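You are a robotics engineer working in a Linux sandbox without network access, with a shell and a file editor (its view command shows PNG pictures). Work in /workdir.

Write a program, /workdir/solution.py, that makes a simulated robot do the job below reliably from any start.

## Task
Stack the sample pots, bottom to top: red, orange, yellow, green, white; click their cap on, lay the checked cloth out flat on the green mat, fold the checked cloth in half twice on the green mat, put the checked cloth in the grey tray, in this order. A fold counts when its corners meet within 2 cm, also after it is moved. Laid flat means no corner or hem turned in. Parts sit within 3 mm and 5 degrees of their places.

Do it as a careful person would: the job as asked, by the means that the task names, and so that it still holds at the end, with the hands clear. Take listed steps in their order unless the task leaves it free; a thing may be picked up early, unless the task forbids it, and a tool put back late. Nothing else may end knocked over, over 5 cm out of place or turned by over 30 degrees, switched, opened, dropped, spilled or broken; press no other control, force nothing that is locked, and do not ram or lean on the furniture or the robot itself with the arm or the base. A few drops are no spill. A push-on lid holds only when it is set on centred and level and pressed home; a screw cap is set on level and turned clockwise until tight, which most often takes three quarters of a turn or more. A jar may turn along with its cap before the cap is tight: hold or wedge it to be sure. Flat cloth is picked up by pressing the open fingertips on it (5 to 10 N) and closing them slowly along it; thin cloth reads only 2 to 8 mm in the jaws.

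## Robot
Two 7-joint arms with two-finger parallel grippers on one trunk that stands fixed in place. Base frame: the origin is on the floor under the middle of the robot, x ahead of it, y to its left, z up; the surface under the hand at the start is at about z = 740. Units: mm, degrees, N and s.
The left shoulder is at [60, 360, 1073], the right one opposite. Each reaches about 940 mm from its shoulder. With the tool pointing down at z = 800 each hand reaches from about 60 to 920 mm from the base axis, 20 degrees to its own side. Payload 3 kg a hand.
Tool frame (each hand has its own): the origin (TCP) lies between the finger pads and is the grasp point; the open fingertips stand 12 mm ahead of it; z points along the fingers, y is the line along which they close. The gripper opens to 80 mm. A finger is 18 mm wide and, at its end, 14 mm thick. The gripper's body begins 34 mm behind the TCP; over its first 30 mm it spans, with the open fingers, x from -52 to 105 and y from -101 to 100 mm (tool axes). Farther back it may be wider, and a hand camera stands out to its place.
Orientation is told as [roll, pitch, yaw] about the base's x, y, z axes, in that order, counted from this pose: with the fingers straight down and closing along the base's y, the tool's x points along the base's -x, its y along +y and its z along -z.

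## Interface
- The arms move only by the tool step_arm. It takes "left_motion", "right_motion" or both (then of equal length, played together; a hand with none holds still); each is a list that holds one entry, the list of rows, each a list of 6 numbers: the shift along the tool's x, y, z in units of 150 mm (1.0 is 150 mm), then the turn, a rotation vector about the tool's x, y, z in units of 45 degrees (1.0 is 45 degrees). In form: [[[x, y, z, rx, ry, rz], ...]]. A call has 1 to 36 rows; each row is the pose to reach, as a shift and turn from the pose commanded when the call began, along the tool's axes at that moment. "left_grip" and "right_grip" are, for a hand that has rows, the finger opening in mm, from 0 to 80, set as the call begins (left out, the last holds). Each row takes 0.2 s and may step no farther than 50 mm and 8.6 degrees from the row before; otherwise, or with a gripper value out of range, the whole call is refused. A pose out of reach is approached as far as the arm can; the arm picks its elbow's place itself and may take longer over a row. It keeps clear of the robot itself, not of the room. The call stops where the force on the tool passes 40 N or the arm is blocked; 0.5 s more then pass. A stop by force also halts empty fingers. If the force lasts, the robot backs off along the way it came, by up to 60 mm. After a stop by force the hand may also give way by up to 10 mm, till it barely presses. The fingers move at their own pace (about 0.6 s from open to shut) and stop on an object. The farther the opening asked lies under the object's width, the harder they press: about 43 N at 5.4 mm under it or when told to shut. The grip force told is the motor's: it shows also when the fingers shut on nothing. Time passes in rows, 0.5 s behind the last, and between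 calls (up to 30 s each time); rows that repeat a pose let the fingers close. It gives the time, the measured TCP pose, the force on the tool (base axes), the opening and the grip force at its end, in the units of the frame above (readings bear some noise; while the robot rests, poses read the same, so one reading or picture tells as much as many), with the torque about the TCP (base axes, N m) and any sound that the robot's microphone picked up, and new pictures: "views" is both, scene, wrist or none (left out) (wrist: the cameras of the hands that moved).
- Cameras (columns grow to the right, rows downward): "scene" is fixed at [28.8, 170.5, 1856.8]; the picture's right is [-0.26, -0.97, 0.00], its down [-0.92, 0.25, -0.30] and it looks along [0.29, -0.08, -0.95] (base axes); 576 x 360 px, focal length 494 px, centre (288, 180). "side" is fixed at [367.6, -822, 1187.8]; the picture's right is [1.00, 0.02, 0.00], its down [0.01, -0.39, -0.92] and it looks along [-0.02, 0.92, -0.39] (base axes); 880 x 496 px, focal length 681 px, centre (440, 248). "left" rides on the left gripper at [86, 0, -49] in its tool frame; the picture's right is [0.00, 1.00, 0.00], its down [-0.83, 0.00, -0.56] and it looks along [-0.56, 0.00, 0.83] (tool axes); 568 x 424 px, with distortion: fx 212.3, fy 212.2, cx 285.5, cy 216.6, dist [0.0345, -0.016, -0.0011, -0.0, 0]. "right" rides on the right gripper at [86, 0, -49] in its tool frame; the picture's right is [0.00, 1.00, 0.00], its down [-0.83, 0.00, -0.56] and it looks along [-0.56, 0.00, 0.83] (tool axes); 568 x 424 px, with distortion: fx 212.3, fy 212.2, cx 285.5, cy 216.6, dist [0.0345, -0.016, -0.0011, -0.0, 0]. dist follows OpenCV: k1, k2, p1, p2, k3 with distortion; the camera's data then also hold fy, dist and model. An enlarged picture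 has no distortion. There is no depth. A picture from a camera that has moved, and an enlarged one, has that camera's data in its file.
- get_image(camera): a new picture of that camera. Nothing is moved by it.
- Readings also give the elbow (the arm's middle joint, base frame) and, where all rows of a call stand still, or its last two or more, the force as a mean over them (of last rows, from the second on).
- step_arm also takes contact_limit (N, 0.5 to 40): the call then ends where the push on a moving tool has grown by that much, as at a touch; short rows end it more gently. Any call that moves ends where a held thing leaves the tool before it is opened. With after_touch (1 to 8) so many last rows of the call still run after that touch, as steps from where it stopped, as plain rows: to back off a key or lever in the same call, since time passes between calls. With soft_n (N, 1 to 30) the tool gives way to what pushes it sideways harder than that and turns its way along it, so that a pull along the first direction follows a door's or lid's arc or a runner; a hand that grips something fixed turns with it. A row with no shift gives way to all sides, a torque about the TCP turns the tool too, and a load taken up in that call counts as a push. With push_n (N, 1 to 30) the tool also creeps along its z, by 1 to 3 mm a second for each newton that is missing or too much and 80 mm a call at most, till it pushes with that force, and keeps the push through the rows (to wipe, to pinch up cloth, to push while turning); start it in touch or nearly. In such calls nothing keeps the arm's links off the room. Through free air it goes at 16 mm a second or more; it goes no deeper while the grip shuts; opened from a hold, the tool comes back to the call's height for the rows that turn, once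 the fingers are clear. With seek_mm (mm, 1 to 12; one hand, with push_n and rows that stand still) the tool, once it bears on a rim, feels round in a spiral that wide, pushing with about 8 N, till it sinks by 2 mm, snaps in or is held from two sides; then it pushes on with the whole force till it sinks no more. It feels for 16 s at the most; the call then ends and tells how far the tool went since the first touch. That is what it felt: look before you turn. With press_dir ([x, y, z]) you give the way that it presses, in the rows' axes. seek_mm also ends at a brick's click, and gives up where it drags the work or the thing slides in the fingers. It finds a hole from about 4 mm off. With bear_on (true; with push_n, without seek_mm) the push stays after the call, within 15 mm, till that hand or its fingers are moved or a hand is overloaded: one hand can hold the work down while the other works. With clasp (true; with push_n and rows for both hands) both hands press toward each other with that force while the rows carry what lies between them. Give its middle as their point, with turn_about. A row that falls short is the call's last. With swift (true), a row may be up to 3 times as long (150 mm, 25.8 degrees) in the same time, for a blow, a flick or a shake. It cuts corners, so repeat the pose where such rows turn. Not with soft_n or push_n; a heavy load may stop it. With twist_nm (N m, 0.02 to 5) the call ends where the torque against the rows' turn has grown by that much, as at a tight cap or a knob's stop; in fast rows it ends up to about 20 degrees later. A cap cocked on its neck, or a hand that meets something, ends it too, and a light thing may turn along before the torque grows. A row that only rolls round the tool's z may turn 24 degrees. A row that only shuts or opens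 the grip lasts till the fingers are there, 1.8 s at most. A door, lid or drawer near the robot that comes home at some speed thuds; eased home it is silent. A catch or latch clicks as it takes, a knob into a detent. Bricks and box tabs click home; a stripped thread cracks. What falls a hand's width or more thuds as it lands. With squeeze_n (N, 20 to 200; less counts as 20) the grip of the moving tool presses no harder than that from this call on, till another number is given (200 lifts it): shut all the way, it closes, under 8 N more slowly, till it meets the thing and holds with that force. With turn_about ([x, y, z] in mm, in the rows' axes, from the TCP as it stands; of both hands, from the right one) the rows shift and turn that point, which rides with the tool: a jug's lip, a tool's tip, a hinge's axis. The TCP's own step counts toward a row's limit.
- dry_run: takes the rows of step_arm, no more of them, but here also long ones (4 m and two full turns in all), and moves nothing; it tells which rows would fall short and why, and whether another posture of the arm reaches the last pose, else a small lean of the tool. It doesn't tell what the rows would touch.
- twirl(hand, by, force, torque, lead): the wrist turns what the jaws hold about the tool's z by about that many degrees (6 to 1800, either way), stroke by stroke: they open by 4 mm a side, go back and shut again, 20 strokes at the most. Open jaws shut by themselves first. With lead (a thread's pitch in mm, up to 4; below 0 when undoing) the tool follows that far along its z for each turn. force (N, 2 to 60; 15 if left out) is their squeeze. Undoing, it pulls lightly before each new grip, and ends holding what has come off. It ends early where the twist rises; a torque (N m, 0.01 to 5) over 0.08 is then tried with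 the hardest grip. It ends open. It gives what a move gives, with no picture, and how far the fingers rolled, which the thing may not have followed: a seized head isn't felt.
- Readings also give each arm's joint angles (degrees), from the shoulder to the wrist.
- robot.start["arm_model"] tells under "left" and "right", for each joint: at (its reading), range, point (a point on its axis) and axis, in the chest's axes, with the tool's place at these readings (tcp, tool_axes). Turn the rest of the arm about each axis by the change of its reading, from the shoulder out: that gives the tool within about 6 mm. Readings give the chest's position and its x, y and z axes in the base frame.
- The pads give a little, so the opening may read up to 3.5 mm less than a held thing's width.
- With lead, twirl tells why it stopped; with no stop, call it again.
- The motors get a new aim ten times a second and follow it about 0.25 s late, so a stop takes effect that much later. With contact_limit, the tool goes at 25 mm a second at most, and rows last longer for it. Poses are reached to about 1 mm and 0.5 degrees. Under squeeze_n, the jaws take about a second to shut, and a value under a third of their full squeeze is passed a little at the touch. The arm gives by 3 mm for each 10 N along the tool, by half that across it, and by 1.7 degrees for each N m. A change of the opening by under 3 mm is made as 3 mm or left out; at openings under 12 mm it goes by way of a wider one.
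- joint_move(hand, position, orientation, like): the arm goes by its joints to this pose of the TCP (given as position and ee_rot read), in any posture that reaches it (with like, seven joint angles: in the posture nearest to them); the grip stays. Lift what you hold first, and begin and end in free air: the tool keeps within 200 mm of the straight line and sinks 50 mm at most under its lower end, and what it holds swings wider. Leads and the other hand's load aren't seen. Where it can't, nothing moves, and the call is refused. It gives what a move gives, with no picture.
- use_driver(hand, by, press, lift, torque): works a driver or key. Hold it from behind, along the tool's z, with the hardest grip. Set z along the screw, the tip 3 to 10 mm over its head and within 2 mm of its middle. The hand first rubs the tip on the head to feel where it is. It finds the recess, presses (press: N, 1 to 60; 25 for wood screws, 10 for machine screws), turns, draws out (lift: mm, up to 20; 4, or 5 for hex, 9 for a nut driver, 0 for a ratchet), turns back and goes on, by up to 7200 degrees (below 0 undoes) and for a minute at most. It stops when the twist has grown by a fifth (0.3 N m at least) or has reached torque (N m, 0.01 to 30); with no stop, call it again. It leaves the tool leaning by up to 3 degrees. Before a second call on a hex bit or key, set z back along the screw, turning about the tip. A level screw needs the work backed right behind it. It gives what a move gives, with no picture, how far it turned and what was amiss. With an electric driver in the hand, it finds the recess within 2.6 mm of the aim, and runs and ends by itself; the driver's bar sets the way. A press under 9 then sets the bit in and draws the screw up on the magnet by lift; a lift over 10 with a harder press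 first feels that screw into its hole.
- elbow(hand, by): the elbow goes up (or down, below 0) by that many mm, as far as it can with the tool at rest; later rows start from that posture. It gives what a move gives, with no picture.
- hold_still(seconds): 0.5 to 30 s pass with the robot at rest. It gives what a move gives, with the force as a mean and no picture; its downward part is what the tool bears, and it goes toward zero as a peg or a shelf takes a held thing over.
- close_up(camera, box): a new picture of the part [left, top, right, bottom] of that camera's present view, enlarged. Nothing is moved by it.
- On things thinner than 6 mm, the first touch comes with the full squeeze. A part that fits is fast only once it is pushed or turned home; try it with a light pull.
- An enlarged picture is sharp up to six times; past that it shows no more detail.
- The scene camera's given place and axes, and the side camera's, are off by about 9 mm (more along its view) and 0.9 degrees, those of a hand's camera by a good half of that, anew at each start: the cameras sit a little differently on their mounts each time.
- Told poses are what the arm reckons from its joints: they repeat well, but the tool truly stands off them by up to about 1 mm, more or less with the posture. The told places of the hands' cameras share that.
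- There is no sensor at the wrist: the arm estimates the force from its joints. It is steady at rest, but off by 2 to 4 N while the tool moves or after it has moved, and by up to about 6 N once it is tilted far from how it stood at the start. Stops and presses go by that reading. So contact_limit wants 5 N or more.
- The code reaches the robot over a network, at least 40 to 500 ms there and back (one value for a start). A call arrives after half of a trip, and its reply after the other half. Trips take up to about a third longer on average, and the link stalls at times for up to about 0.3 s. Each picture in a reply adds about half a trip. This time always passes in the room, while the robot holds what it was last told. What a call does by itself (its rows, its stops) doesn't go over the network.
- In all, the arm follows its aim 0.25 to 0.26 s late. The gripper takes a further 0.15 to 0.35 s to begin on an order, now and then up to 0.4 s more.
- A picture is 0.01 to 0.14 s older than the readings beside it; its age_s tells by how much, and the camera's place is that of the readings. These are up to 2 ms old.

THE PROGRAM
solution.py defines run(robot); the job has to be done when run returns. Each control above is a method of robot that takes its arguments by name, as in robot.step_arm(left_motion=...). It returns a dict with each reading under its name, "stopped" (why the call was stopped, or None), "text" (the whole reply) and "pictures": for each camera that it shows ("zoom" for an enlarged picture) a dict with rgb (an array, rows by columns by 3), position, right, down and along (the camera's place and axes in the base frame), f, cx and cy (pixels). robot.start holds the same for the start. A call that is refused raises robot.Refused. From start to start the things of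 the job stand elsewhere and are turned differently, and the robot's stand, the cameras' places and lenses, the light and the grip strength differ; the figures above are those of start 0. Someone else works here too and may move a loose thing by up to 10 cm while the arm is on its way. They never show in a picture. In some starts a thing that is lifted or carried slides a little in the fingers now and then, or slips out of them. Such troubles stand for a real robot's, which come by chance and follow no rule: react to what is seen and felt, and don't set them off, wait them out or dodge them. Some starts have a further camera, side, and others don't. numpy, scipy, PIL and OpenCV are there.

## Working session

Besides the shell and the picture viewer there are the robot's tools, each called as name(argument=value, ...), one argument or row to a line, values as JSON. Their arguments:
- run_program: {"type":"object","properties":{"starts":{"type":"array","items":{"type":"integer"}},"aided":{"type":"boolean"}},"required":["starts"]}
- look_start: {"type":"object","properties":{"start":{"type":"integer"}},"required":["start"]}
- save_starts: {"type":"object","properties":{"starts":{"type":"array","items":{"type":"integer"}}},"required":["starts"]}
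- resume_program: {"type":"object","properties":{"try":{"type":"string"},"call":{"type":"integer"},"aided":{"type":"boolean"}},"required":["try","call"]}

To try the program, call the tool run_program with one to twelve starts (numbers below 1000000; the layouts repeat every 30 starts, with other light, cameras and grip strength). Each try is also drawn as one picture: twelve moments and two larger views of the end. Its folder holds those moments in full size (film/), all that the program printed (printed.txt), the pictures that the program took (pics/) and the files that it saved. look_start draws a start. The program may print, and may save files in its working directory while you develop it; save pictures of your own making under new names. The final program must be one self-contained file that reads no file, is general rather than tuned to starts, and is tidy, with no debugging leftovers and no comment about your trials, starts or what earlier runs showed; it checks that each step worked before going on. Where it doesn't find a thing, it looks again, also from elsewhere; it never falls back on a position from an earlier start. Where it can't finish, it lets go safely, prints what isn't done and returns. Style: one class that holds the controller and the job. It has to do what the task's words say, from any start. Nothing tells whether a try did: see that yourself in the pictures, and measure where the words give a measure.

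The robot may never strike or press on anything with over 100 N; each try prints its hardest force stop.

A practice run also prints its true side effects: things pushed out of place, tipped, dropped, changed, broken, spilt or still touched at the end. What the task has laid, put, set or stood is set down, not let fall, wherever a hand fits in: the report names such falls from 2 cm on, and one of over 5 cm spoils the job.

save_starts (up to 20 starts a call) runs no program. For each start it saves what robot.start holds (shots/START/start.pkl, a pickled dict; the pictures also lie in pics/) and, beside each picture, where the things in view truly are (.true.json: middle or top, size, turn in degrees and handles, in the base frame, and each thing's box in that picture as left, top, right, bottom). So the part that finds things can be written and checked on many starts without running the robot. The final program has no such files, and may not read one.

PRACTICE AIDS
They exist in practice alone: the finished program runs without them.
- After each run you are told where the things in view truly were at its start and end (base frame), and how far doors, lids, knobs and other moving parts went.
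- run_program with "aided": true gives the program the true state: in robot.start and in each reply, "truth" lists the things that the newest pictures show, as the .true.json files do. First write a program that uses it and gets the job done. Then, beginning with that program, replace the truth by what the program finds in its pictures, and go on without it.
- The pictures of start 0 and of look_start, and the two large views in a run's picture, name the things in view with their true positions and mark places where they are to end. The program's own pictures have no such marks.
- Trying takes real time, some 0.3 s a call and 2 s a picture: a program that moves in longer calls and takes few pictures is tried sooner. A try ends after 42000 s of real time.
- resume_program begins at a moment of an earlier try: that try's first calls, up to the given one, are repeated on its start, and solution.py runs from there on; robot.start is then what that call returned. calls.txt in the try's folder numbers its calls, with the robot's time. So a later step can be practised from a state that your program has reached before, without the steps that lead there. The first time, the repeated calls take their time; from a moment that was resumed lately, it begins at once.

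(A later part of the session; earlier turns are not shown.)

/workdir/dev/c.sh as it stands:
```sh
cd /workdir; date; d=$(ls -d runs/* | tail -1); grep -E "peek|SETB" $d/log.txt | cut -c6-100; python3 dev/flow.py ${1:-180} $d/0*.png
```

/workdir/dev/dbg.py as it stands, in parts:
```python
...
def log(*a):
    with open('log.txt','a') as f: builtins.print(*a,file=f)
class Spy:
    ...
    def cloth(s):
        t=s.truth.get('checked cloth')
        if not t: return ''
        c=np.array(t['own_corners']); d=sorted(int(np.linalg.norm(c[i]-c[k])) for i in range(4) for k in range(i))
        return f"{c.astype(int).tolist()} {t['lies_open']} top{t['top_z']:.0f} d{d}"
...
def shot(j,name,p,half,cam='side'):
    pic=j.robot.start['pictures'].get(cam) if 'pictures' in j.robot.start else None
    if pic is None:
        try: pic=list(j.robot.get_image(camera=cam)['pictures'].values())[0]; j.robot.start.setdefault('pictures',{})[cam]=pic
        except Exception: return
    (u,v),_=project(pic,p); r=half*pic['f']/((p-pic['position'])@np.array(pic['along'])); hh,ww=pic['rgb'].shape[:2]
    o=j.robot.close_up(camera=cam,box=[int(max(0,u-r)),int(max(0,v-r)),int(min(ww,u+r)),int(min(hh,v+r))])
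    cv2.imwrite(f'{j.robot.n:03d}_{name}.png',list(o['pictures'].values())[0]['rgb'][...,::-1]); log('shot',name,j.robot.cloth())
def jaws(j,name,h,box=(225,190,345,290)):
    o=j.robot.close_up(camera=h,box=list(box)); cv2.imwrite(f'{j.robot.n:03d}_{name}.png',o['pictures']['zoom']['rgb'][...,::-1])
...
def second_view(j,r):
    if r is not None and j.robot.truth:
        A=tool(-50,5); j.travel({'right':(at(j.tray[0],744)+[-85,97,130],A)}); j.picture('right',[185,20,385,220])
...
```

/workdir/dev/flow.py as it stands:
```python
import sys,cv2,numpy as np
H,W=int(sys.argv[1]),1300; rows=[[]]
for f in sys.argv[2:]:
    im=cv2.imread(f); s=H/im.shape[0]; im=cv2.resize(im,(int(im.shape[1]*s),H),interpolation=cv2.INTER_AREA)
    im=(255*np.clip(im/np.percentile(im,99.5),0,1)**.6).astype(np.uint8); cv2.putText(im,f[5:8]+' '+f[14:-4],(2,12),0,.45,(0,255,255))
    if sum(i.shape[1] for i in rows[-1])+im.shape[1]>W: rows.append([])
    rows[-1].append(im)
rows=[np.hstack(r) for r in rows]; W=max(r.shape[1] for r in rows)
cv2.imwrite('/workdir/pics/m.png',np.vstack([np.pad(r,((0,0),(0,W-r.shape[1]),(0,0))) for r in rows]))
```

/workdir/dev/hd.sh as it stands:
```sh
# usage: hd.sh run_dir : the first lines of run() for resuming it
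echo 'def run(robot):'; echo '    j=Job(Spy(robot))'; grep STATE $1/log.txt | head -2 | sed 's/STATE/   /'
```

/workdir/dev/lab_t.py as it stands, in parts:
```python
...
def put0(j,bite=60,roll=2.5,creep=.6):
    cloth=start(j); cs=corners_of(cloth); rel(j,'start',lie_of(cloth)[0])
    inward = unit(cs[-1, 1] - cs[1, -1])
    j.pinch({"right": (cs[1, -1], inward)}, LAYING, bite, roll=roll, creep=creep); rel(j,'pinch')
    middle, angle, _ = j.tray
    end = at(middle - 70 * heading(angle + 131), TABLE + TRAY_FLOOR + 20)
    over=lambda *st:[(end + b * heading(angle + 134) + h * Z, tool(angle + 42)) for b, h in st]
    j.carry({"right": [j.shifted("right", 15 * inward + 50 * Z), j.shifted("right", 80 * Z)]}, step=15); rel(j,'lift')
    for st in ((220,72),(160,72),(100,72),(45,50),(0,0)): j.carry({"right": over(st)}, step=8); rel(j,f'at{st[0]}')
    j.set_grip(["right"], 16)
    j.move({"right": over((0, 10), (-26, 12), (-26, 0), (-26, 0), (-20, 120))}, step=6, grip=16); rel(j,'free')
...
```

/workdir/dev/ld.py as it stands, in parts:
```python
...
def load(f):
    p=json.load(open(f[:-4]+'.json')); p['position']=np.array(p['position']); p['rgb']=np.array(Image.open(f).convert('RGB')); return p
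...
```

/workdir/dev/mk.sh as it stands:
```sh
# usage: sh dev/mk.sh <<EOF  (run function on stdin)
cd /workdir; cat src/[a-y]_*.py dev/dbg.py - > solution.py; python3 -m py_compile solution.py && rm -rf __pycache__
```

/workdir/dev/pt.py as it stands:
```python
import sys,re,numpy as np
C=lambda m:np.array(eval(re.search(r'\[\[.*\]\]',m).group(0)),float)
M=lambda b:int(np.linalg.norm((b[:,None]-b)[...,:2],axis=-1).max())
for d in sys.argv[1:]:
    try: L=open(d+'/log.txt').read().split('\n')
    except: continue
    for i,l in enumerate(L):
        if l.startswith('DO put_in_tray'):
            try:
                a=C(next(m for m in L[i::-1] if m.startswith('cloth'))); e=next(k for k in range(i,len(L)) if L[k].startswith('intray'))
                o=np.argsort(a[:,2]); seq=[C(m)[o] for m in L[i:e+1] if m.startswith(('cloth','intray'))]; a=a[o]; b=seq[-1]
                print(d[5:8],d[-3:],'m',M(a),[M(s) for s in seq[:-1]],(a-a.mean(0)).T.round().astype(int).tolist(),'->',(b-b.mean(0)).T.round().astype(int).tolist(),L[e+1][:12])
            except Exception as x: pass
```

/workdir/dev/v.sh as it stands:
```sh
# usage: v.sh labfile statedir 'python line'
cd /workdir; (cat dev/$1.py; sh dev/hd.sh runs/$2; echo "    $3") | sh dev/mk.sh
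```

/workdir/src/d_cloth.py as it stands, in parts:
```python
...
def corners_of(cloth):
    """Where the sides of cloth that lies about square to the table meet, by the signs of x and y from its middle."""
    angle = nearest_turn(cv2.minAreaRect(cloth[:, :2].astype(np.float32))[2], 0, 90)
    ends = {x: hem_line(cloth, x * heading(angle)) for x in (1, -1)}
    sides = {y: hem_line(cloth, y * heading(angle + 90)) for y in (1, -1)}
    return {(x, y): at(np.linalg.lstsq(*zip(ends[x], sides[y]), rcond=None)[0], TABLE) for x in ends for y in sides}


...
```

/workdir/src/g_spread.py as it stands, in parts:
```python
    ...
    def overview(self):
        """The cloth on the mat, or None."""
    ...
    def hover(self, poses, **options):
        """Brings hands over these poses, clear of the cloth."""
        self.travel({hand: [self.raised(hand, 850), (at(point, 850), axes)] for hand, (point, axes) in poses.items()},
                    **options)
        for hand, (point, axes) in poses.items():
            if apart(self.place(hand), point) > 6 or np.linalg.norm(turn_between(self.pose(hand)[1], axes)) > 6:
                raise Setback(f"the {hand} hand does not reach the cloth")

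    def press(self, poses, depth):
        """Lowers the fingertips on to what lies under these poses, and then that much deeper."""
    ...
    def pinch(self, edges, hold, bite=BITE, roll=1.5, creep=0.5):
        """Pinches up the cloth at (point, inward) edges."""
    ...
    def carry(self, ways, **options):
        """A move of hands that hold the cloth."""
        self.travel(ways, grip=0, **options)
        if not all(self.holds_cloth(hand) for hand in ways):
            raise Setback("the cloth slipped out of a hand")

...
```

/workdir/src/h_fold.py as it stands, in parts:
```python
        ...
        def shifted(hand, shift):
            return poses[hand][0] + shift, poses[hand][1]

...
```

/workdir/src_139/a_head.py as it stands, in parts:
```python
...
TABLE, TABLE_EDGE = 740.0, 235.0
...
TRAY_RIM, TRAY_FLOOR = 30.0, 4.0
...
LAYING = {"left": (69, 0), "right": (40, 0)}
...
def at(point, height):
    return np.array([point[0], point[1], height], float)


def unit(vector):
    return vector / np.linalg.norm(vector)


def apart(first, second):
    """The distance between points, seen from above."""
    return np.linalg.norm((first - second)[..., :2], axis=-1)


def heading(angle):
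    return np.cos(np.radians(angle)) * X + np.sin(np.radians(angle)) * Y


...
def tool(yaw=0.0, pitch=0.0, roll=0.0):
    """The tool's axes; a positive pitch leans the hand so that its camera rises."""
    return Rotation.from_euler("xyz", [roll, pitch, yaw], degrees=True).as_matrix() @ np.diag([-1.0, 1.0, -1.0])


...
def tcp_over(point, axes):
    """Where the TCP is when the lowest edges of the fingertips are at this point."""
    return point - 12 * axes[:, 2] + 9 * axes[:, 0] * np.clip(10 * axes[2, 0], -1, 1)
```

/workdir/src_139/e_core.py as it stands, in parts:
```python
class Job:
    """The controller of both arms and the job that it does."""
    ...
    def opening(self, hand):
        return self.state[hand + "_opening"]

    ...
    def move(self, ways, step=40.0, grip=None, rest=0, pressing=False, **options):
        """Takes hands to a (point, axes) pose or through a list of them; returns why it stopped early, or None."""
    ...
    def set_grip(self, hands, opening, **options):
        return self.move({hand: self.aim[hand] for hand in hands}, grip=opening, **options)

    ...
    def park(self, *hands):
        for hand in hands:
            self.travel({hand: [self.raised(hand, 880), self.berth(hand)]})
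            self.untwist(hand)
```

```bash
cd /workdir; python3 dev/ev.py runs/145_*; python3 dev/f1.py runs/145_*; python3 dev/f5.py runs/145_*; python3 dev/pt.py runs/145_*
```

```text
145_start222 |#129 (18) fl cast#147 (22) (28) sp292 (28) fl sp333 (49) fl sp399 (46) fl sp409 (24) fl cast#262 (38) (44) sp481 (39) fl swap#298 #299hover:OOR #311gather:F48 sp308 (75) fl sp370 (86) lay#347 sp369 (99) u u (99) s (100) s (100) lay#414 sp368 (100) u u (100) s (100) s (100) lay#481 sp369 (99) u u (99) s (100) s (99) lay#548 sp369 (98) u u (100) s (100) s (100) FOLD1#612 (51) sf3 sf5 FOLD2#649 #697GIVEUP practice time is over
145_start223 |#129 (24) fl #144gather:F40 cast#147 (57) sp482 (53) fl sp380 (88) lay#199 sp369 (100) u u (99) s (99) FOLD1#255 (51) sf5 sf5 FOLD2#292 (26 m14) sf6 s (26 m14) sf7 dr (26 m14) sf7 PUT#358 (26 m19) sf13 #392DONE 717.9
145_start224 #94! the white part is not in the jaws |#138 (19) fl cast#156 (40) (55) sp482 (56) fl sp330 (93) fl sp379 (87) dr (97) lay#247 sp368 (99) u #284uncurl:F64 u (100) s s s (100) lay#315 sp369 (99) u u (100) lay#368 sp370 (100) u u (100) fl cast#435 (42) sp481 (55) fl sp389 (88) tips#487 sp369 (99) u u (99) lay#540 sp369 (99) u u (99) tips#593 sp369 (98) u #630uncurl:F50 u #641GIVEUP practice time is over
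145_start225 |#130 (18) fl cast#148 (40) (43) (44) sp408 (73) lay#191 sp368 (98) u u (99) FOLD1#240 (51) sf6 sf10 FOLD2#276 (27 m20) sf14 s (27 m19) sf14 dr (27 m19) sf14 PUT#342 (26 m24) FETCH#376 #406REDO 854.7 (16) fl cast#424 (42) sp481 (53) fl sp398 (82) lay#476 sp369 (98) u u (99) s s s (99) s s (99) lay#555 sp368 (99) u u #603GIVEUP practice time is over
145_start226 |#129 (19) fl cast#147 (42) (57) (45) (50) sp432 (66) dr (81) lay#206 sp368 (92) u u (94) lay#272 sp369 (99) u u (100) s (100) FOLD1#328 (51) sf5 sf4 FOLD2#365 (26 m20) sf8 s (26 m17) sf7 dr (26 m17) sf8 PUT#429 (26 m25) sf12 #463DONE 801.0
145_start227 |#129 (18) fl cast#147 (36) sp480 (53) fl sp382 (93) lay#199 sp369 (98) u u (100) s (100) FOLD1#255 (51 m2,6) sf4 sf4 FOLD2#292 (26 m13) sf10 s (26 m12) sf10 dr (26 m12) sf9 PUT#356 (26 m14) FETCH#390 #420REDO 756.0 (14) fl cast#438 (41) (47) (49) sp482 (50) fl sp381 (82) lay#502 sp369 (100) u u (99) s s (99) s s (99) lay#577 sp369 (99) u u (100) s (100) s (100) FOLD1#639 #675GIVEUP practice time is over
145_start228 #43take_part:LEFT #43! stopped in row 4 (right hand): the held th #45release_part:OOR #111! the white part did not sink into its seat |#160 (18) fl cast#180 (14) (28) sp398 (61) fl sp390 (88) lay#237 sp368 (98) u u (99) s (99) FOLD1#293 (51) sf5 sf4 FOLD2#330 (26 m11) sf7 s (26 m11) sf7 dr (26 m11) sf7 PUT#394 (27 m18) sf13 #428DONE 801.8
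145_start229 |#128 (16) fl cast#146 (37) (31) sp399 (42 m33,46) fl sp443 (39) fl sp449 (30) fl cast#240 (26) (26) sp334 (30) fl sp287 (24) fl sp363 (35) fl sp352 (24) fl cast#356 (36) (39) sp409 (38 m27,34) fl sp444 (61) dr (61) dr (62) lay#437 sp369 (98) u u (98) s s (99) s s (99) lay#513 sp369 (100) u u (99) s s (99) s (99) FOLD1#581 #608hang_and_trail:OOR (51) sf4 sf4 FOLD2#618 (26 m18) sf8 s (26 m16) sf8 dr (26 m16) sf8 PUT#682 (26 m21) sf16 #716DONE 1291.5
145_start240 #79carry_part:LEFT #79! stopped in row 1 (right hand): the held th |#140 (19) fl cast#158 (24) (27) (28) (28) sp364 (27) fl sp299 (24) fl sp339 (36) fl sp442 (32) fl cast#285 (43) (38) (39) (44) sp414 (65) fl sp466 (47) fl cast#369 (41) sp483 (54) fl sp385 (87) lay#421 sp369 (98) u u (98) s (100) s (99) lay#488 sp369 (98) u #526uncurl:F61 u (98) s (98) dr (100) FOLD1#552 (51) sf7 sf5 FOLD2#589 (26 m23) sf11 s (26 m20) sf11 dr (26 m20) sf10 PUT#653 (26 m27) sf15 #687DONE 1227.3
145_start241 |#129 (17) fl cast#147 (39) (56) (54) sp480 (65) fl sp421 (66) dr (70) lay#223 sp368 (99) u u (99) s s (100) s s (100) dr (98) FOLD1#305 (51) sf12 sf2 FOLD2#341 (27 m28) sf19 shake_out#392 (43) fl cast#434 (39) (50) (48) sp373 (79) lay#476 sp370 (98) u u (100) s s s (100) s s s (100) FOLD1#555 (51) sf7 sf3 FOLD2#592 #640GIVEUP practice time is over
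145_start242 #76! stopped in row 7 (right hand): the force o |#137 (16) fl cast#155 (27) (22) sp331 (59) fl sp378 (52) fl sp481 (39) fl swap#235 #236hover:OOR #236! the right hand does not reach the cloth (42) fl cast#258 (39) sp481 (53) fl sp315 (86) fl sp372 (69) tips#332 sp277 (82) u u (83) dr (85) lay#396 sp368 (98) u u (99) s s s (99) s s (99) FOLD1#471 (51) sf7 sf6 FOLD2#508 #555! the ridge did not reach the left hand (18) shake_out#564 (19) fl cast#606 (37) (31) (41) (33) sp482 (49) fl sp384 (83) lay#676 sp369 (96) u u #724GIVEUP practice time is over
145_start243 #40take_part:MEET #40take_part:OOR #41take_part:MEET #41take_part:OOR #42! the orange part is not in the jaws #50take_part:MEET #50take_part:OOR #51take_part:MEET #51take_part:OOR #52! the orange part is not in the jaws #60take_part:MEET #60take_part:OOR #61take_part:MEET #61take_part:OOR #62! the orange part is not in the jaws #70take_part:MEET #70take_part:OOR #71take_part:MEET #71take_part:OOR #72! the orange part is not in the jaws #80take_part:MEET #80take_part:OOR #81take_part:MEET #81take_part:OOR #82! the orange part is not in the jaws #90take_part:MEET #90take_part:OOR #91take_part:MEET #91take_part:OOR #92! the orange part is not in the jaws #100take_part:MEET #100take_part:OOR #101take_part:MEET #101take_part:OOR #102! the orange part is not in the jaws #110take_part:MEET #110take_part:OOR #111take_part:MEET #111take_part:OOR #112! the orange part is not in the jaws #120take_part:MEET #120take_part:OOR #121take_part:MEET #121take_part:OOR #122! the orange part is not in the jaws #130take_part:MEET #130take_part:OOR #131take_part:MEET #131take_part:OOR #132! the orange part is not in the jaws #140take_part:MEET #140take_part:OOR #141take_part:MEET #141take_part:OOR #142! the orange part is not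 in the jaws #150take_part:MEET #150take_part:OOR #151take_part:MEET #151take_part:OOR #152! the orange part is not in the jaws #160take_part:MEET #160take_part:OOR #161take_part:MEET #161take_part:OOR #162! the orange part is not in the jaws #170take_part:MEET #170take_part:OOR #171take_part:MEET #171take_part:OOR #172! the orange part is not in the jaws #180take_part:MEET #180take_part:OOR #181take_part:MEET #181take_part:OOR #182! the orange part is not in the jaws #190take_part:MEET #190take_part:OOR #191take_part:MEET #191take_part:OOR #192! the orange part is not in the jaws #200take_part:MEET #200take_part:OOR #201take_part:MEET #201take_part:OOR #202! the orange part is not in the jaws #204GIVEUP the orange part could not be stacked
order: far-left near-left (top half), far-right near-right (bottom half); end = top minus bottom (along, across) far; near
145 222 shear 19 z [6 3 9 6] L [206 196 202 204] 2.3 2.1 [19 17 18 16] end [3 1] [-10   7]
145 223 shear 3 z [4 4 1 1] L [207 207 203 203] 2.3 2.3 [21 16 16 18] end [1 0] [-3  2]
145 225 shear -10 z [1 3 8 5] L [206 202 207 200] 2.2 2.4 [19 15 19 15] end [-3 -7] [ 1 -5]
145 226 shear 10 z [ 1  7 14  2] L [206 199 202 204] 2.3 2.3 [19 18 17 17] end [-1 -4] [-8  2]
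145 227 shear 3 z [1 5 1 1] L [207 205 203 203] 2.6 2.6 [21 19 15 16] end [0 1] [-4 -1]
145 227 shear -13 z [3 6 2 4] L [202 204 208 202] 2.6 2.6 [20 19 20 17] 
145 228 shear 7 z [1 5 8 1] L [206 205 204 202] 2.8 2.8 [19 17 20 17] end [-1  0] [-4  6]
145 229 shear 4 z [ 1  7 12 12] L [206 202 201 202] 2.4 2.4 [16 18 20 17] end [ 0 -5] [-6  6]
145 240 shear 15 z [ 3 11  7  6] L [208 194 205 203] 2.4 2.4 [21 14 19 15] end [0 2] [-9  7]
145 241 shear 18 z [9 5 1 1] L [207 197 205 192] 2.3 2.6 [16 27 19 13] end [-3 11] [ 4 18]
145 241 shear -9 z [18  1  1  6] L [198 207 198 204] 2.3 2.3 [17 18 19 17] end [-8 -5] [-1 -5]
145 242 shear -13 z [14  3 10  1] L [201 205 205 203] 2.2 2.2 [20 16 18 19] end [-10  -7] [ 0 -8]
145 222 [210 207 359 359] top754 r5.5g8 r5.5g8 r5.2g7 r3.4g43 11/5 14/8 18/14 22/18 26/24 32/29 38/32 l5.9g32 
145 223 [210 210 360 360] top752 r11.2g2 r3.6g33 r3.6g33 r3.6g33 r3.4g33 9/4 12/7 16/12 22/17 26/21 32/25 36/29 44/29 l6.8g9 [211 215 183 183][[-2,7,-6,0],[0,4,-2,-2],[-3,-3,1,6]]top755
145 225 [211 209 362 359] top752 r3.6g34 r3.6g34 r3.6g34 r3.6g32 2/7 4/10 10/15 16/20 24/25 28/29 31/33 35/33 l5.4g7 [210 215 191 181][[9,-7,-7,4],[3,1,-7,4],[-6,-4,1,9]]top761
145 226 [211 211 360 361] top752 r5.3g9 r5.3g9 r5.3g9 r8.5g1 r3.9g28 10/3 15/8 20/13 25/18 31/22 35/26 38/28 l6.2g14 [211 212 185 183][[6,-2,-6,3],[5,3,-1,-6],[-8,-1,1,9]]top759
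145 227 [210 209 360 359] top751 r4.2g23 r4.2g23 r4.2g23 r4.5g17 12/6 14/8 18/13 22/17 26/22 32/25 l11.5g0 37/29 l11.5g0 l4.8g23 [210 213 186 181][[-2,4,-6,3],[0,4,-2,-2],[-4,-4,2,8]]top753
145 228 [208 209 357 359] top751 r4.4g22 r4.4g22 r4.3g22 r4.6g16 7/5 13/9 19/14 24/18 29/21 33/27 35/29 l6.4g5 [211 214 185 182][[4,-2,-6,3],[4,0,-2,-2],[-4,-2,-1,6]]top755
145 229 [209 208 359 357] top752 r4.4g23 r4.4g24 r4.2g23 r4.4g20 8/5 13/9 19/14 24/19 29/24 32/28 36/29 l8.6g22 [211 215 184 181][[6,-2,-8,4],[6,0,-2,-5],[-4,-4,-2,10]]top759
145 240 [211 209 361 358] top755 r4.1g26 r4.1g26 r4.1g25 r8.1g1 r4.3g20 7/5 12/9 16/13 21/18 25/23 30/28 32/31 l5.1g26 [210 212 187 182][[4,-1,-7,5],[6,0,0,-7],[-8,-4,1,11]]top760
145 241 [208 216 367 358] top759 r5.0g10 r5.0g10 r5.0g10 r3.3g38 7/3 10/6 13/10 18/16 22/20 27/27 32/32 30/43 l4.6g38 [212 211 191 183][[-6,2,-11,16],[-4,4,-2,2],[-4,-4,0,8]]top767
145 241 [208 210 359 358] top760 r5.6g8 r5.6g8 r5.6g8 r4.3g24 8/10 16/15 22/18 26/23 30/28 34/30 38/32 l4.3g38 
145 242 [207 208 361 359] top759 r3.7g5 r3.7g5 r2.2g36 r5.5g1 r2.2g35 6/3 3/4 4/5 3/7 -4/8 10/10 17/15 18/16 18/20 16/24 15/28 18/32 l0.0g26 FAIL
145 223 m 13 [19] [[-2, 6, -6, 0], [0, 4, -2, -2], [-3, -3, 1, 5]] -> [[-2, 4, -4, 2], [2, 10, -6, -6], [-3, -3, 1, 6]] #392 717.9 s
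145 225 m 19 [23] [[9, -7, -6, 4], [4, 0, -8, 4], [-5, -3, 0, 8]] -> [[6, -8, -7, 8], [10, 0, -10, -2], [-5, -3, 1, 6]] #376 796.5 s
145 226 m 12 [21] [[5, -2, -6, 3], [5, 3, -1, -6], [-6, -2, 0, 8]] -> [[4, -3, -6, 5], [10, 5, -3, -11], [-9, 1, 1, 6]] #463 801.0 s
145 227 m 10 [12] [[-2, 4, -5, 3], [1, 3, -2, -1], [-4, -4, 1, 7]] -> [[-2, 3, -4, 4], [1, 6, -4, -3], [-4, -4, 0, 7]] #390 701.1 s
145 228 m 10 [15] [[4, -2, -6, 4], [4, 0, -2, -2], [-4, -2, -1, 6]] -> [[4, -2, -6, 4], [8, 2, -4, -6], [-4, -1, -1, 6]] #428 801.8 s
145 229 m 15 [19] [[-3, 7, -6, 3], [-1, 6, -2, -4], [-4, -2, -2, 10]] -> [[-4, 5, -6, 5], [1, 11, -5, -7], [-3, -4, -1, 7]] #716 1291.5 
145 240 m 12 [20] [[3, -1, -7, 4], [6, 0, -1, -6], [-6, -5, -1, 11]] -> [[2, -3, -6, 6], [10, 2, -2, -10], [-8, -4, 1, 10]] #687 1227.3 
```

```bash
cd /workdir; python3 - <<'EOF'
import glob,pickle,cv2,numpy as np
T=[]
for f in sorted(glob.glob('runs/145_*/*second_view.pkl')):
    pic,tr,mat,_=pickle.load(open(f,'rb')); n=int(f.split('/')[-1][:3])
    g=glob.glob(f'{f.rsplit("/",1)[0]}/{n-2:03d}_*.pkl')[0]; p2=pickle.load(open(g,'rb'))[0]
    ims=[cv2.resize(p['rgb'][...,::-1],(320,320),interpolation=cv2.INTER_AREA) for p in (p2,pic)]
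    im=np.hstack(ims); cv2.putText(im,f[14:17],(2,16),0,.6,(0,255,255)); T.append(im)
while len(T)%2: T.append(T[0]*0)
cv2.imwrite('pics/m.png',np.vstack([np.hstack(T[i:i+2]) for i in range(0,len(T),2)]))
EOF
grep -E "^#(39|40|41) " runs/145_start243/log.txt | cut -c1-400; grep -E "^#(28[0-6]) " runs/145_start224/log.txt | cut -c1-220;  grep -E "^#(52[3-7]) " runs/145_start240/log.txt | cut -c1-220; grep -E "^#608 " runs/145_start229/log.txt | cut -c1-420; grep -E "^#299 " runs/145_start222/log.txt | cut -c1-420;  grep -E "^#236 " runs/145_start242/log.txt | cut -c1-420;  grep -E "^#7[4-7] " runs/145_start242/log.txt | cut -c1-300
```

```text
#40 61.5 take_part<add_part r[ 338.5 -335.6  846. ] [ -0.3   0.  -45.2] F-0.9 o63.8 g0 j3=-65 right hand out of reach, : row 1 (row 1: the arm would meet the robot's body; short by 9.0 mm and 0.0 degrees)
#41 62.5 take_part<add_part r[ 338.8 -335.7  845.2] [ -0.3   0.  -45.2] F-1.4 o63.8 g0 j3=-65 right hand out of reach, : row 2 (row 2: the arm would meet the robot's body; short by 7.0 mm and 0.0 degrees)
#280 565.2 uncurl<lay_by_hem l[288.7 462.1 758.6] [ 0.1 15.2 48.2] F-0.2 o31.9 g0 j3=1 
#281 567.4 uncurl<lay_by_hem l[288.4 462.  755.7] [ 0.  15.2 48.2] F1.7 o31.9 g0 j3=1 stopped in row 7 (left hand): 
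#282 569.7 uncurl<lay_by_hem l[290.6 460.4 755.7] [-0.1 15.2 48.2] F4.8 o25.8 g0 j3=2 
#283 571.5 uncurl<lay_by_hem l[292.1 457.9 755.4] [-0.1 14.7 48.2] F5.6 o19.8 g0 j3=2 
#284 574.4 uncurl<lay_by_hem l[295.9 456.2 755.6] [-0.1 14.8 48.1] F18.5 o3.0 g1 j3=3  stopped in row 1 (left hand): the force on the tool passed its limit at 64 N 
#285 575.5 uncurl<lay_by_hem l[288.1 461.9 755.6] [-0.4 14.8 48. ] F3.3 o32.3 g0 j3=2 
#286 577.7 uncurl<lay_by_hem l[289.  462.2 851. ] [ 3.2 21.3 49.4] F0.0 o31.9 g0 j3=-8 
#523 944.4 uncurl<lay_by_hem l[287.7 435.7 755.4] [-0.1 15.2 46.5] F12.3 o19.4 g0 j3=-9 
#524 945.8 uncurl<lay_by_hem l[290.  434.  755.8] [-0.2 15.2 46.5] F0.3 o19.7 g0 j3=-9 
#525 948.0 uncurl<lay_by_hem l[292.5 431.5 755.9] [-0.4 15.  46.4] F-1.1 o13.2 g0 j3=-8 
#526 948.9 uncurl<lay_by_hem l[291.6 432.2 755.4] [-0.4 14.9 46.4] F18.2 o32.4 g0 j3=-8  stopped in row 1 (left hand): the force on the tool passed its limit at 61 N 
#527 950.1 uncurl<lay_by_hem l[292.2 431.7 849.1] [ 4.8 23.2 48.1] F-2.1 o13.0 g0 j3=-23 
#608 1116.6 hang_and_trail<fold_first l[574.3 478.3 778.3] [27.1  0.1 89.8] F2.5 o22.4 g0 j3=131 r[570.6 158.2 775.3] [27.1  0.1 89.9] F-1.8 o22.4 g0 j3=38 right hand out of reach, : row 2 (row 2: the arm is stretched; short by 5.0 mm and 0.0 degrees)
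#299 562.3 hover<straddle l[314.3 479.6 852.1] [  1.9  24.9 148.1] F-1.8 o39.7 g0 j3=68 r[546.3 284.4 849.6] [ -2.   15.1 -68.5] F-0.9 o37.4 g0 j3=23 left hand out of reach, : row 20 (row 20: joint 4 at its end (1 is at the shoulder); short by 4.0 mm and 2.0 degrees)
#236 427.2 hover<straddle l[323.1 488.  850. ] [-1.6 25.1 60.1] F2.6 o37.0 g0 j3=-8 r[503.3 249.6 851.5] [ 1.8 14.3 72.2] F-2.1 o36.6 g0 j3=30 right hand out of reach, : row 12 (row 12: the arm is stretched; short by 11.0 mm and 3.0 degrees)
#75 132.4 take_part<add_part r[ 393.4 -143.5  798.4] [0.  0.  0.2] F0.3 o64.0 g0 j3=10 
#76 134.8 take_part<add_part r[ 393.8 -143.6  774.1] [0.1 0.  0.2] F1.4 o64.0 g0 j3=7 stopped in row 7 (right hand): 
#77 136.1 release_part<set_aside r[ 393.8 -143.6  774.2] [0.1 0.  0.2] F0.2 o67.0 g0 j3=7 
```

View /workdir/pics/m.png

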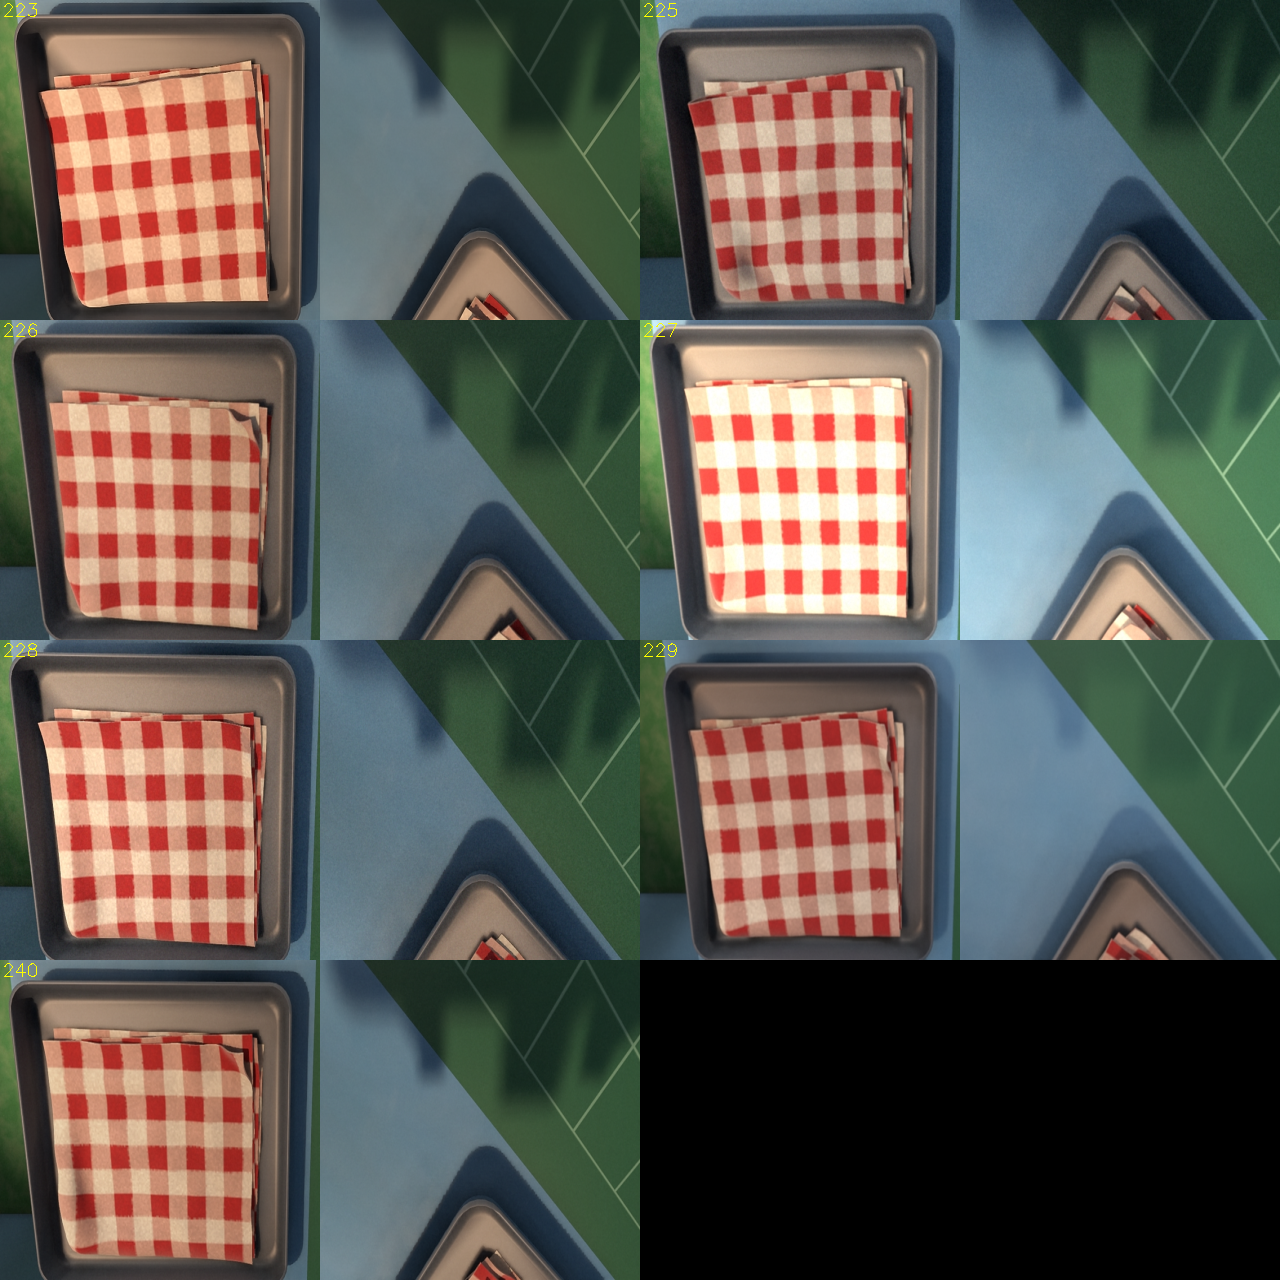

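```bash
cd /workdir; cat > dev/lab_u.py <<'EOF'
peek=lambda *a:0
def corners(j): return np.array(j.robot.truth['checked cloth']['own_corners'],float)
def look(j,name,pic=False):
    if pic: shot(j,name,np.array(j.robot.truth['checked cloth']['middle'],float),170,'scene')
    else: j.robot.get_image(camera='scene')
    q=corners(j)[j.o]; log('peek',name,(q[1:]-q[0]).T.round().astype(int).tolist(),'m',int(apart(q[:,None],q).max()),int(np.linalg.norm(q[:,None]-q,axis=-1).max()),(q.mean(0)-j.tray[0]).round()[:2],j.opening('right'))
def order(j):
    c=corners(j); top=int(c[:,2].argmax()); j.o=[top^1,top^2,top^3,top] if j.flip else [top^3,top^2,top^1,top]
def see(j,name):
    c=Job.cloth_in_tray0(j); cv2.imwrite(f'{j.robot.n:03d}_{name}.png',j.view['rgb'][...,::-1]); look(j,name); return c
def put(j,bite=60,creep=.6,roll=2.5,path=((220,72),(160,72),(130,72),(100,72),(70,62),(45,50),(0,0)),way=129,deep=88,step=8,flip=False):
    j.flip=flip; j.folds=2; cloth=j.overview(); order(j); look(j,'before'); j.park('left')
    cs=corners_of(cloth); inward=unit(cs[-1,1]-cs[1,-1])
    j.pinch({"right":(cs[1,-1],inward)},LAYING,bite,roll=roll,creep=creep); jaws(j,'pinch','right',(165,200,405,380)); look(j,'pinch')
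    middle,angle,_=j.tray
    end=at(middle-deep*heading(angle+134),TABLE+TRAY_FLOOR+20)
    over=lambda *st:[(end+b*heading(angle+way)+h*Z,tool(angle+way-91)) for b,h in st]
    j.carry({"right":[j.shifted("right",15*inward+50*Z),j.shifted("right",80*Z)]},step=15); look(j,'lift')
    for st in path: j.carry({"right":over(st)},step=step); look(j,f'at{st[0]}')
    j.set_grip(["right"],34); j.move({"right":over((0,16),(-14,22),(-14,120))},step=10,grip=34)
    return see(j,'end')
def nudge(j,extra=0,dx=14):
    A=tool(0); q=corners(j)[j.o]; y=q[2,1]+14-extra; x=q[0,0]+dx; T=lambda y,h:(tcp_over(np.array([x,y,744+h]),A),A)
    y0=min(q[0,1]+19,j.tray[0][1]+116-14)
    j.move({'right':[T(y0,70),T(y0,25)]},grip=0); j.move({'right':[T(y0,1),T(y,1),T(y0,1),T(y0,30)]},step=5); see(j,f'nudge{extra}')
def square(j,w=40,by=14,dx=25,depth=.7):
    A=tool(0); q=corners(j)[j.o]; p=np.array([q[0,0]+dx,q[0,1]-5-w/2,744]); P=(tcp_over(p,A),A)
    j.hover({'right':P},grip=w); z=j.press({'right':P},depth)['right'][0]
    for k in (1,2,3): j.move({'right':(z+by*k/6*Y,A)},grip=w-by*k/3,pressing=True)
    jaws(j,'sq','right',(165,200,405,380)); look(j,'sq'); see(j,'squared')
def rub(j,h,dx=30):
    A=tool(0); q=corners(j)[j.o]; T=lambda y,h:(tcp_over(np.array([q[3,0]+dx,q[3,1]+y,744+h]),A),A)
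    j.move({'right':[T(-150,70),T(-150,25)]},grip=0); j.move({'right':[T(-150,h),T(-25,h),T(-25,30)]},step=8); see(j,f'rub{h}')
EOF
sed -i '/^def second_view/,$d' dev/dbg.py; echo 'Job.cloth_in_tray0=Job.cloth_in_tray' >> dev/dbg.py
sh dev/v.sh lab_u 145_start223 'put(j,34,.5); rub(j,6)'
```

```text
(no output)
```

resume_program(
  try="145_start223",
  call=358,
  aided=true,
)

```text
start 223: the program ran to its end; ended at 722 s after 48 calls; force stops 1, the hardest at 40 N; side effects: none; picture: runs/146_start223/film.png
truly, at the start (base frame, mm): red sample pot middle [400.0, -22.0, 760.0], turned -39.0 degrees; orange sample pot middle [317.0, -235.0, 760.0], turned -104.0 degrees; yellow sample pot middle [407.0, -229.0, 760.0], turned -97.0 degrees; green sample pot middle [372.0, -146.0, 760.0], turned -90.0 degrees; white sample pot middle [297.0, -1.0, 760.0], turned -86.0 degrees; black pot cap middle [286.0, -140.0, 748.0], turned 157.0 degrees; checked cloth middle [414.0, 301.0, 761.0], its own corners [[396.0, 262.0, 741.0], [483.0, 209.0, 741.0], [353.0, 311.0, 741.0], [400.0, 489.0, 743.0]], 24% lying open; green mat top [498.0, 295.0, 740.0], turned -90.0 degrees; grey tray top [573.0, -145.0, 744.0], turned -90.0 degrees; grey tray middle [573.0, -145.0, 755.0], turned -90.0 degrees; yellow t-shirt middle [392.0, 744.0, 770.0], its own corners (two of the hem, then the upper outer ends) [[314.0, 765.0, 742.0], [380.0, 716.0, 744.0], [379.0, 659.0, 741.0], [337.0, 834.0, 741.0]], the middle of its top edge [490.0, 720.0, 749.0], 17% lying open
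truly, at the end (base frame, mm): red sample pot middle [751.0, -216.0, 760.0], turned -89.0 degrees; orange sample pot middle [751.0, -215.0, 794.0], turned -154.0 degrees; yellow sample pot middle [751.0, -215.0, 828.0], turned -148.0 degrees; green sample pot middle [751.0, -214.0, 862.0], turned -140.0 degrees; white sample pot middle [751.0, -214.0, 896.0], turned -135.0 degrees; black pot cap middle [751.0, -214.0, 919.0], turned 107.0 degrees; checked cloth middle [585.0, -115.0, 749.0], its own corners [[516.0, -20.0, 775.0], [518.0, -19.0, 773.0], [524.0, -19.0, 772.0], [522.0, -25.0, 781.0]], 25% lying open; green mat top [498.0, 295.0, 740.0], turned -90.0 degrees; grey tray top [573.0, -145.0, 744.0], turned -90.0 degrees; grey tray middle [573.0, -145.0, 755.0], turned -90.0 degrees; yellow t-shirt middle [392.0, 744.0, 770.0], its own corners (two of the hem, then the upper outer ends) [[314.0, 765.0, 742.0], [380.0, 716.0, 744.0], [379.0, 659.0, 741.0], [337.0, 834.0, 741.0]], the middle of its top edge [490.0, 720.0, 749.0], 17% lying open
```

```bash
sh /workdir/dev/c.sh 300
```

```text
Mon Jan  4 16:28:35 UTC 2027
before [[4, 12, 6], [2, 7, 1], [-4, -4, 4]] m 13 14 [-255.  377.] 39.5
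pinch [[4, 12, 6], [2, 7, 1], [-4, -4, 4]] m 13 14 [-252.  373.] 3.9
lift [[4, 12, 6], [2, 7, 1], [-4, -4, 4]] m 13 14 [-221.  349.] 3.6
at220 [[5, 14, 6], [1, 4, 0], [-4, -4, 4]] m 14 15 [-155.  295.] 3.6
at160 [[4, 14, 6], [1, 3, -1], [-3, -3, 5]] m 14 14 [-126.  256.] 3.6
at130 [[4, 13, 6], [1, 3, 0], [-3, -3, 5]] m 13 13 [-110.  234.] 3.6
at100 [[4, 14, 6], [1, 3, 1], [-2, -2, 5]] m 14 14 [-91. 202.] 3.6
at70 [[4, 12, 5], [-4, 3, 3], [-6, -7, 6]] m 12 14 [-83. 169.] 3.6
at45 [[4, 8, 6], [8, 8, -10], [-6, -5, 2]] m 18 19 [-56. 128.] 3.6
at0 [[3, 9, 6], [1, 1, -4], [-3, -4, 5]] m 9 10 [-53. 125.] 3.9
end [[2, 9, 6], [1, 1, -4], [-3, -4, 5]] m 9 10 [-53. 125.] 79.8
rub6 [[2, 8, 6], [1, 1, -5], [-2, -3, 6]] m 8 11 [-53. 124.] 80.1
```

View /workdir/pics/m.png

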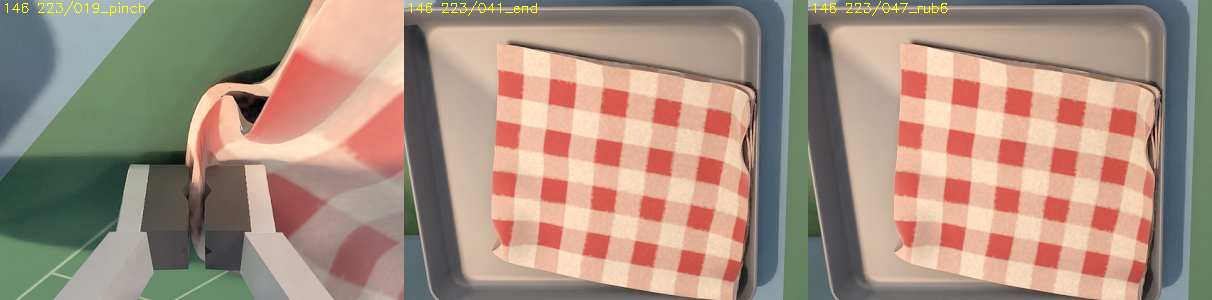

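```bash
cd /workdir; sed -i 's/j.o=\[top^1,top^2,top^3,top\] if j.flip else \[top^3,top^2,top^1,top\]/j.o=[top^1,top^2,top^3,top] if not j.flip else [top^3,top^2,top^1,top]/' dev/lab_u.py; sed -i 's/j.move({"right":over((0,16),(-14,22),(-14,120))}/j.move({"right":over((0,24),(-20,28),(-20,120))}/' dev/lab_u.py
sh dev/v.sh lab_u 145_start223 'put(j,34,.5,path=((240,72),(125,72),(70,55),(30,36),(0,28),(-20,26),(0,0)),way=135,deep=112)'
```

```text
(no output)
```

resume_program(
  try="145_start223",
  call=358,
  aided=true,
)

```text
start 223: the program ran to its end; ended at 712 s after 42 calls; force stops 0; side effects: none; picture: runs/147_start223/film.png
truly, at the start (base frame, mm): red sample pot middle [400.0, -22.0, 760.0], turned -39.0 degrees; orange sample pot middle [317.0, -235.0, 760.0], turned -104.0 degrees; yellow sample pot middle [407.0, -229.0, 760.0], turned -97.0 degrees; green sample pot middle [372.0, -146.0, 760.0], turned -90.0 degrees; white sample pot middle [297.0, -1.0, 760.0], turned -86.0 degrees; black pot cap middle [286.0, -140.0, 748.0], turned 157.0 degrees; checked cloth middle [414.0, 301.0, 761.0], its own corners [[396.0, 262.0, 741.0], [483.0, 209.0, 741.0], [353.0, 311.0, 741.0], [400.0, 489.0, 743.0]], 24% lying open; green mat top [498.0, 295.0, 740.0], turned -90.0 degrees; grey tray top [573.0, -145.0, 744.0], turned -90.0 degrees; grey tray middle [573.0, -145.0, 755.0], turned -90.0 degrees; yellow t-shirt middle [392.0, 744.0, 770.0], its own corners (two of the hem, then the upper outer ends) [[314.0, 765.0, 742.0], [380.0, 716.0, 744.0], [379.0, 659.0, 741.0], [337.0, 834.0, 741.0]], the middle of its top edge [490.0, 720.0, 749.0], 17% lying open
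truly, at the end (base frame, mm): red sample pot middle [751.0, -216.0, 760.0], turned -89.0 degrees; orange sample pot middle [751.0, -215.0, 794.0], turned -154.0 degrees; yellow sample pot middle [751.0, -215.0, 828.0], turned -148.0 degrees; green sample pot middle [751.0, -214.0, 862.0], turned -140.0 degrees; white sample pot middle [751.0, -214.0, 896.0], turned -135.0 degrees; black pot cap middle [751.0, -214.0, 919.0], turned 107.0 degrees; checked cloth middle [601.0, -155.0, 749.0], its own corners [[516.0, -55.0, 749.0], [519.0, -54.0, 745.0], [526.0, -51.0, 745.0], [522.0, -55.0, 754.0]], 24% lying open; green mat top [498.0, 295.0, 740.0], turned -90.0 degrees; grey tray top [573.0, -145.0, 744.0], turned -90.0 degrees; grey tray middle [573.0, -145.0, 755.0], turned -90.0 degrees; yellow t-shirt middle [392.0, 744.0, 770.0], its own corners (two of the hem, then the upper outer ends) [[314.0, 765.0, 742.0], [380.0, 716.0, 744.0], [379.0, 659.0, 741.0], [337.0, 834.0, 741.0]], the middle of its top edge [490.0, 720.0, 749.0], 17% lying open
```

```bash
sh /workdir/dev/c.sh 300
```

```text
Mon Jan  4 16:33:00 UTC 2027
before [[-8, -12, -6], [-5, -7, -6], [0, 4, 8]] m 13 14 [-255.  377.] 39.5
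pinch [[-8, -12, -6], [-5, -7, -6], [0, 4, 8]] m 13 14 [-252.  374.] 3.9
lift [[-9, -13, -7], [-5, -7, -5], [0, 4, 8]] m 14 15 [-221.  348.] 3.9
at240 [[-10, -14, -8], [-1, -1, -2], [0, 4, 8]] m 14 14 [-155.  284.] 3.9
at125 [[-10, -14, -8], [-3, -4, -3], [0, 2, 7]] m 14 14 [-121.  194.] 3.9
at70 [[-5, -9, -2], [2, -5, -16], [-2, 4, 7]] m 18 20 [-71. 125.] 3.9
at30 [[-7, -10, -3], [0, 0, -2], [1, 3, 7]] m 10 10 [-62. 124.] 3.9
at0 [[-6, -9, -4], [-3, -4, -4], [0, 4, 9]] m 9 10 [-55. 103.] 3.9
at-20 [[-6, -10, -4], [-2, -3, -4], [0, 4, 9]] m 10 11 [-49.  87.] 3.9
at0 [[-7, -10, -4], [-3, -4, -4], [0, 4, 9]] m 10 11 [-51.  89.] 3.9
end [[-7, -10, -4], [-3, -4, -4], [0, 4, 9]] m 10 11 [-52.  91.] 79.8
```

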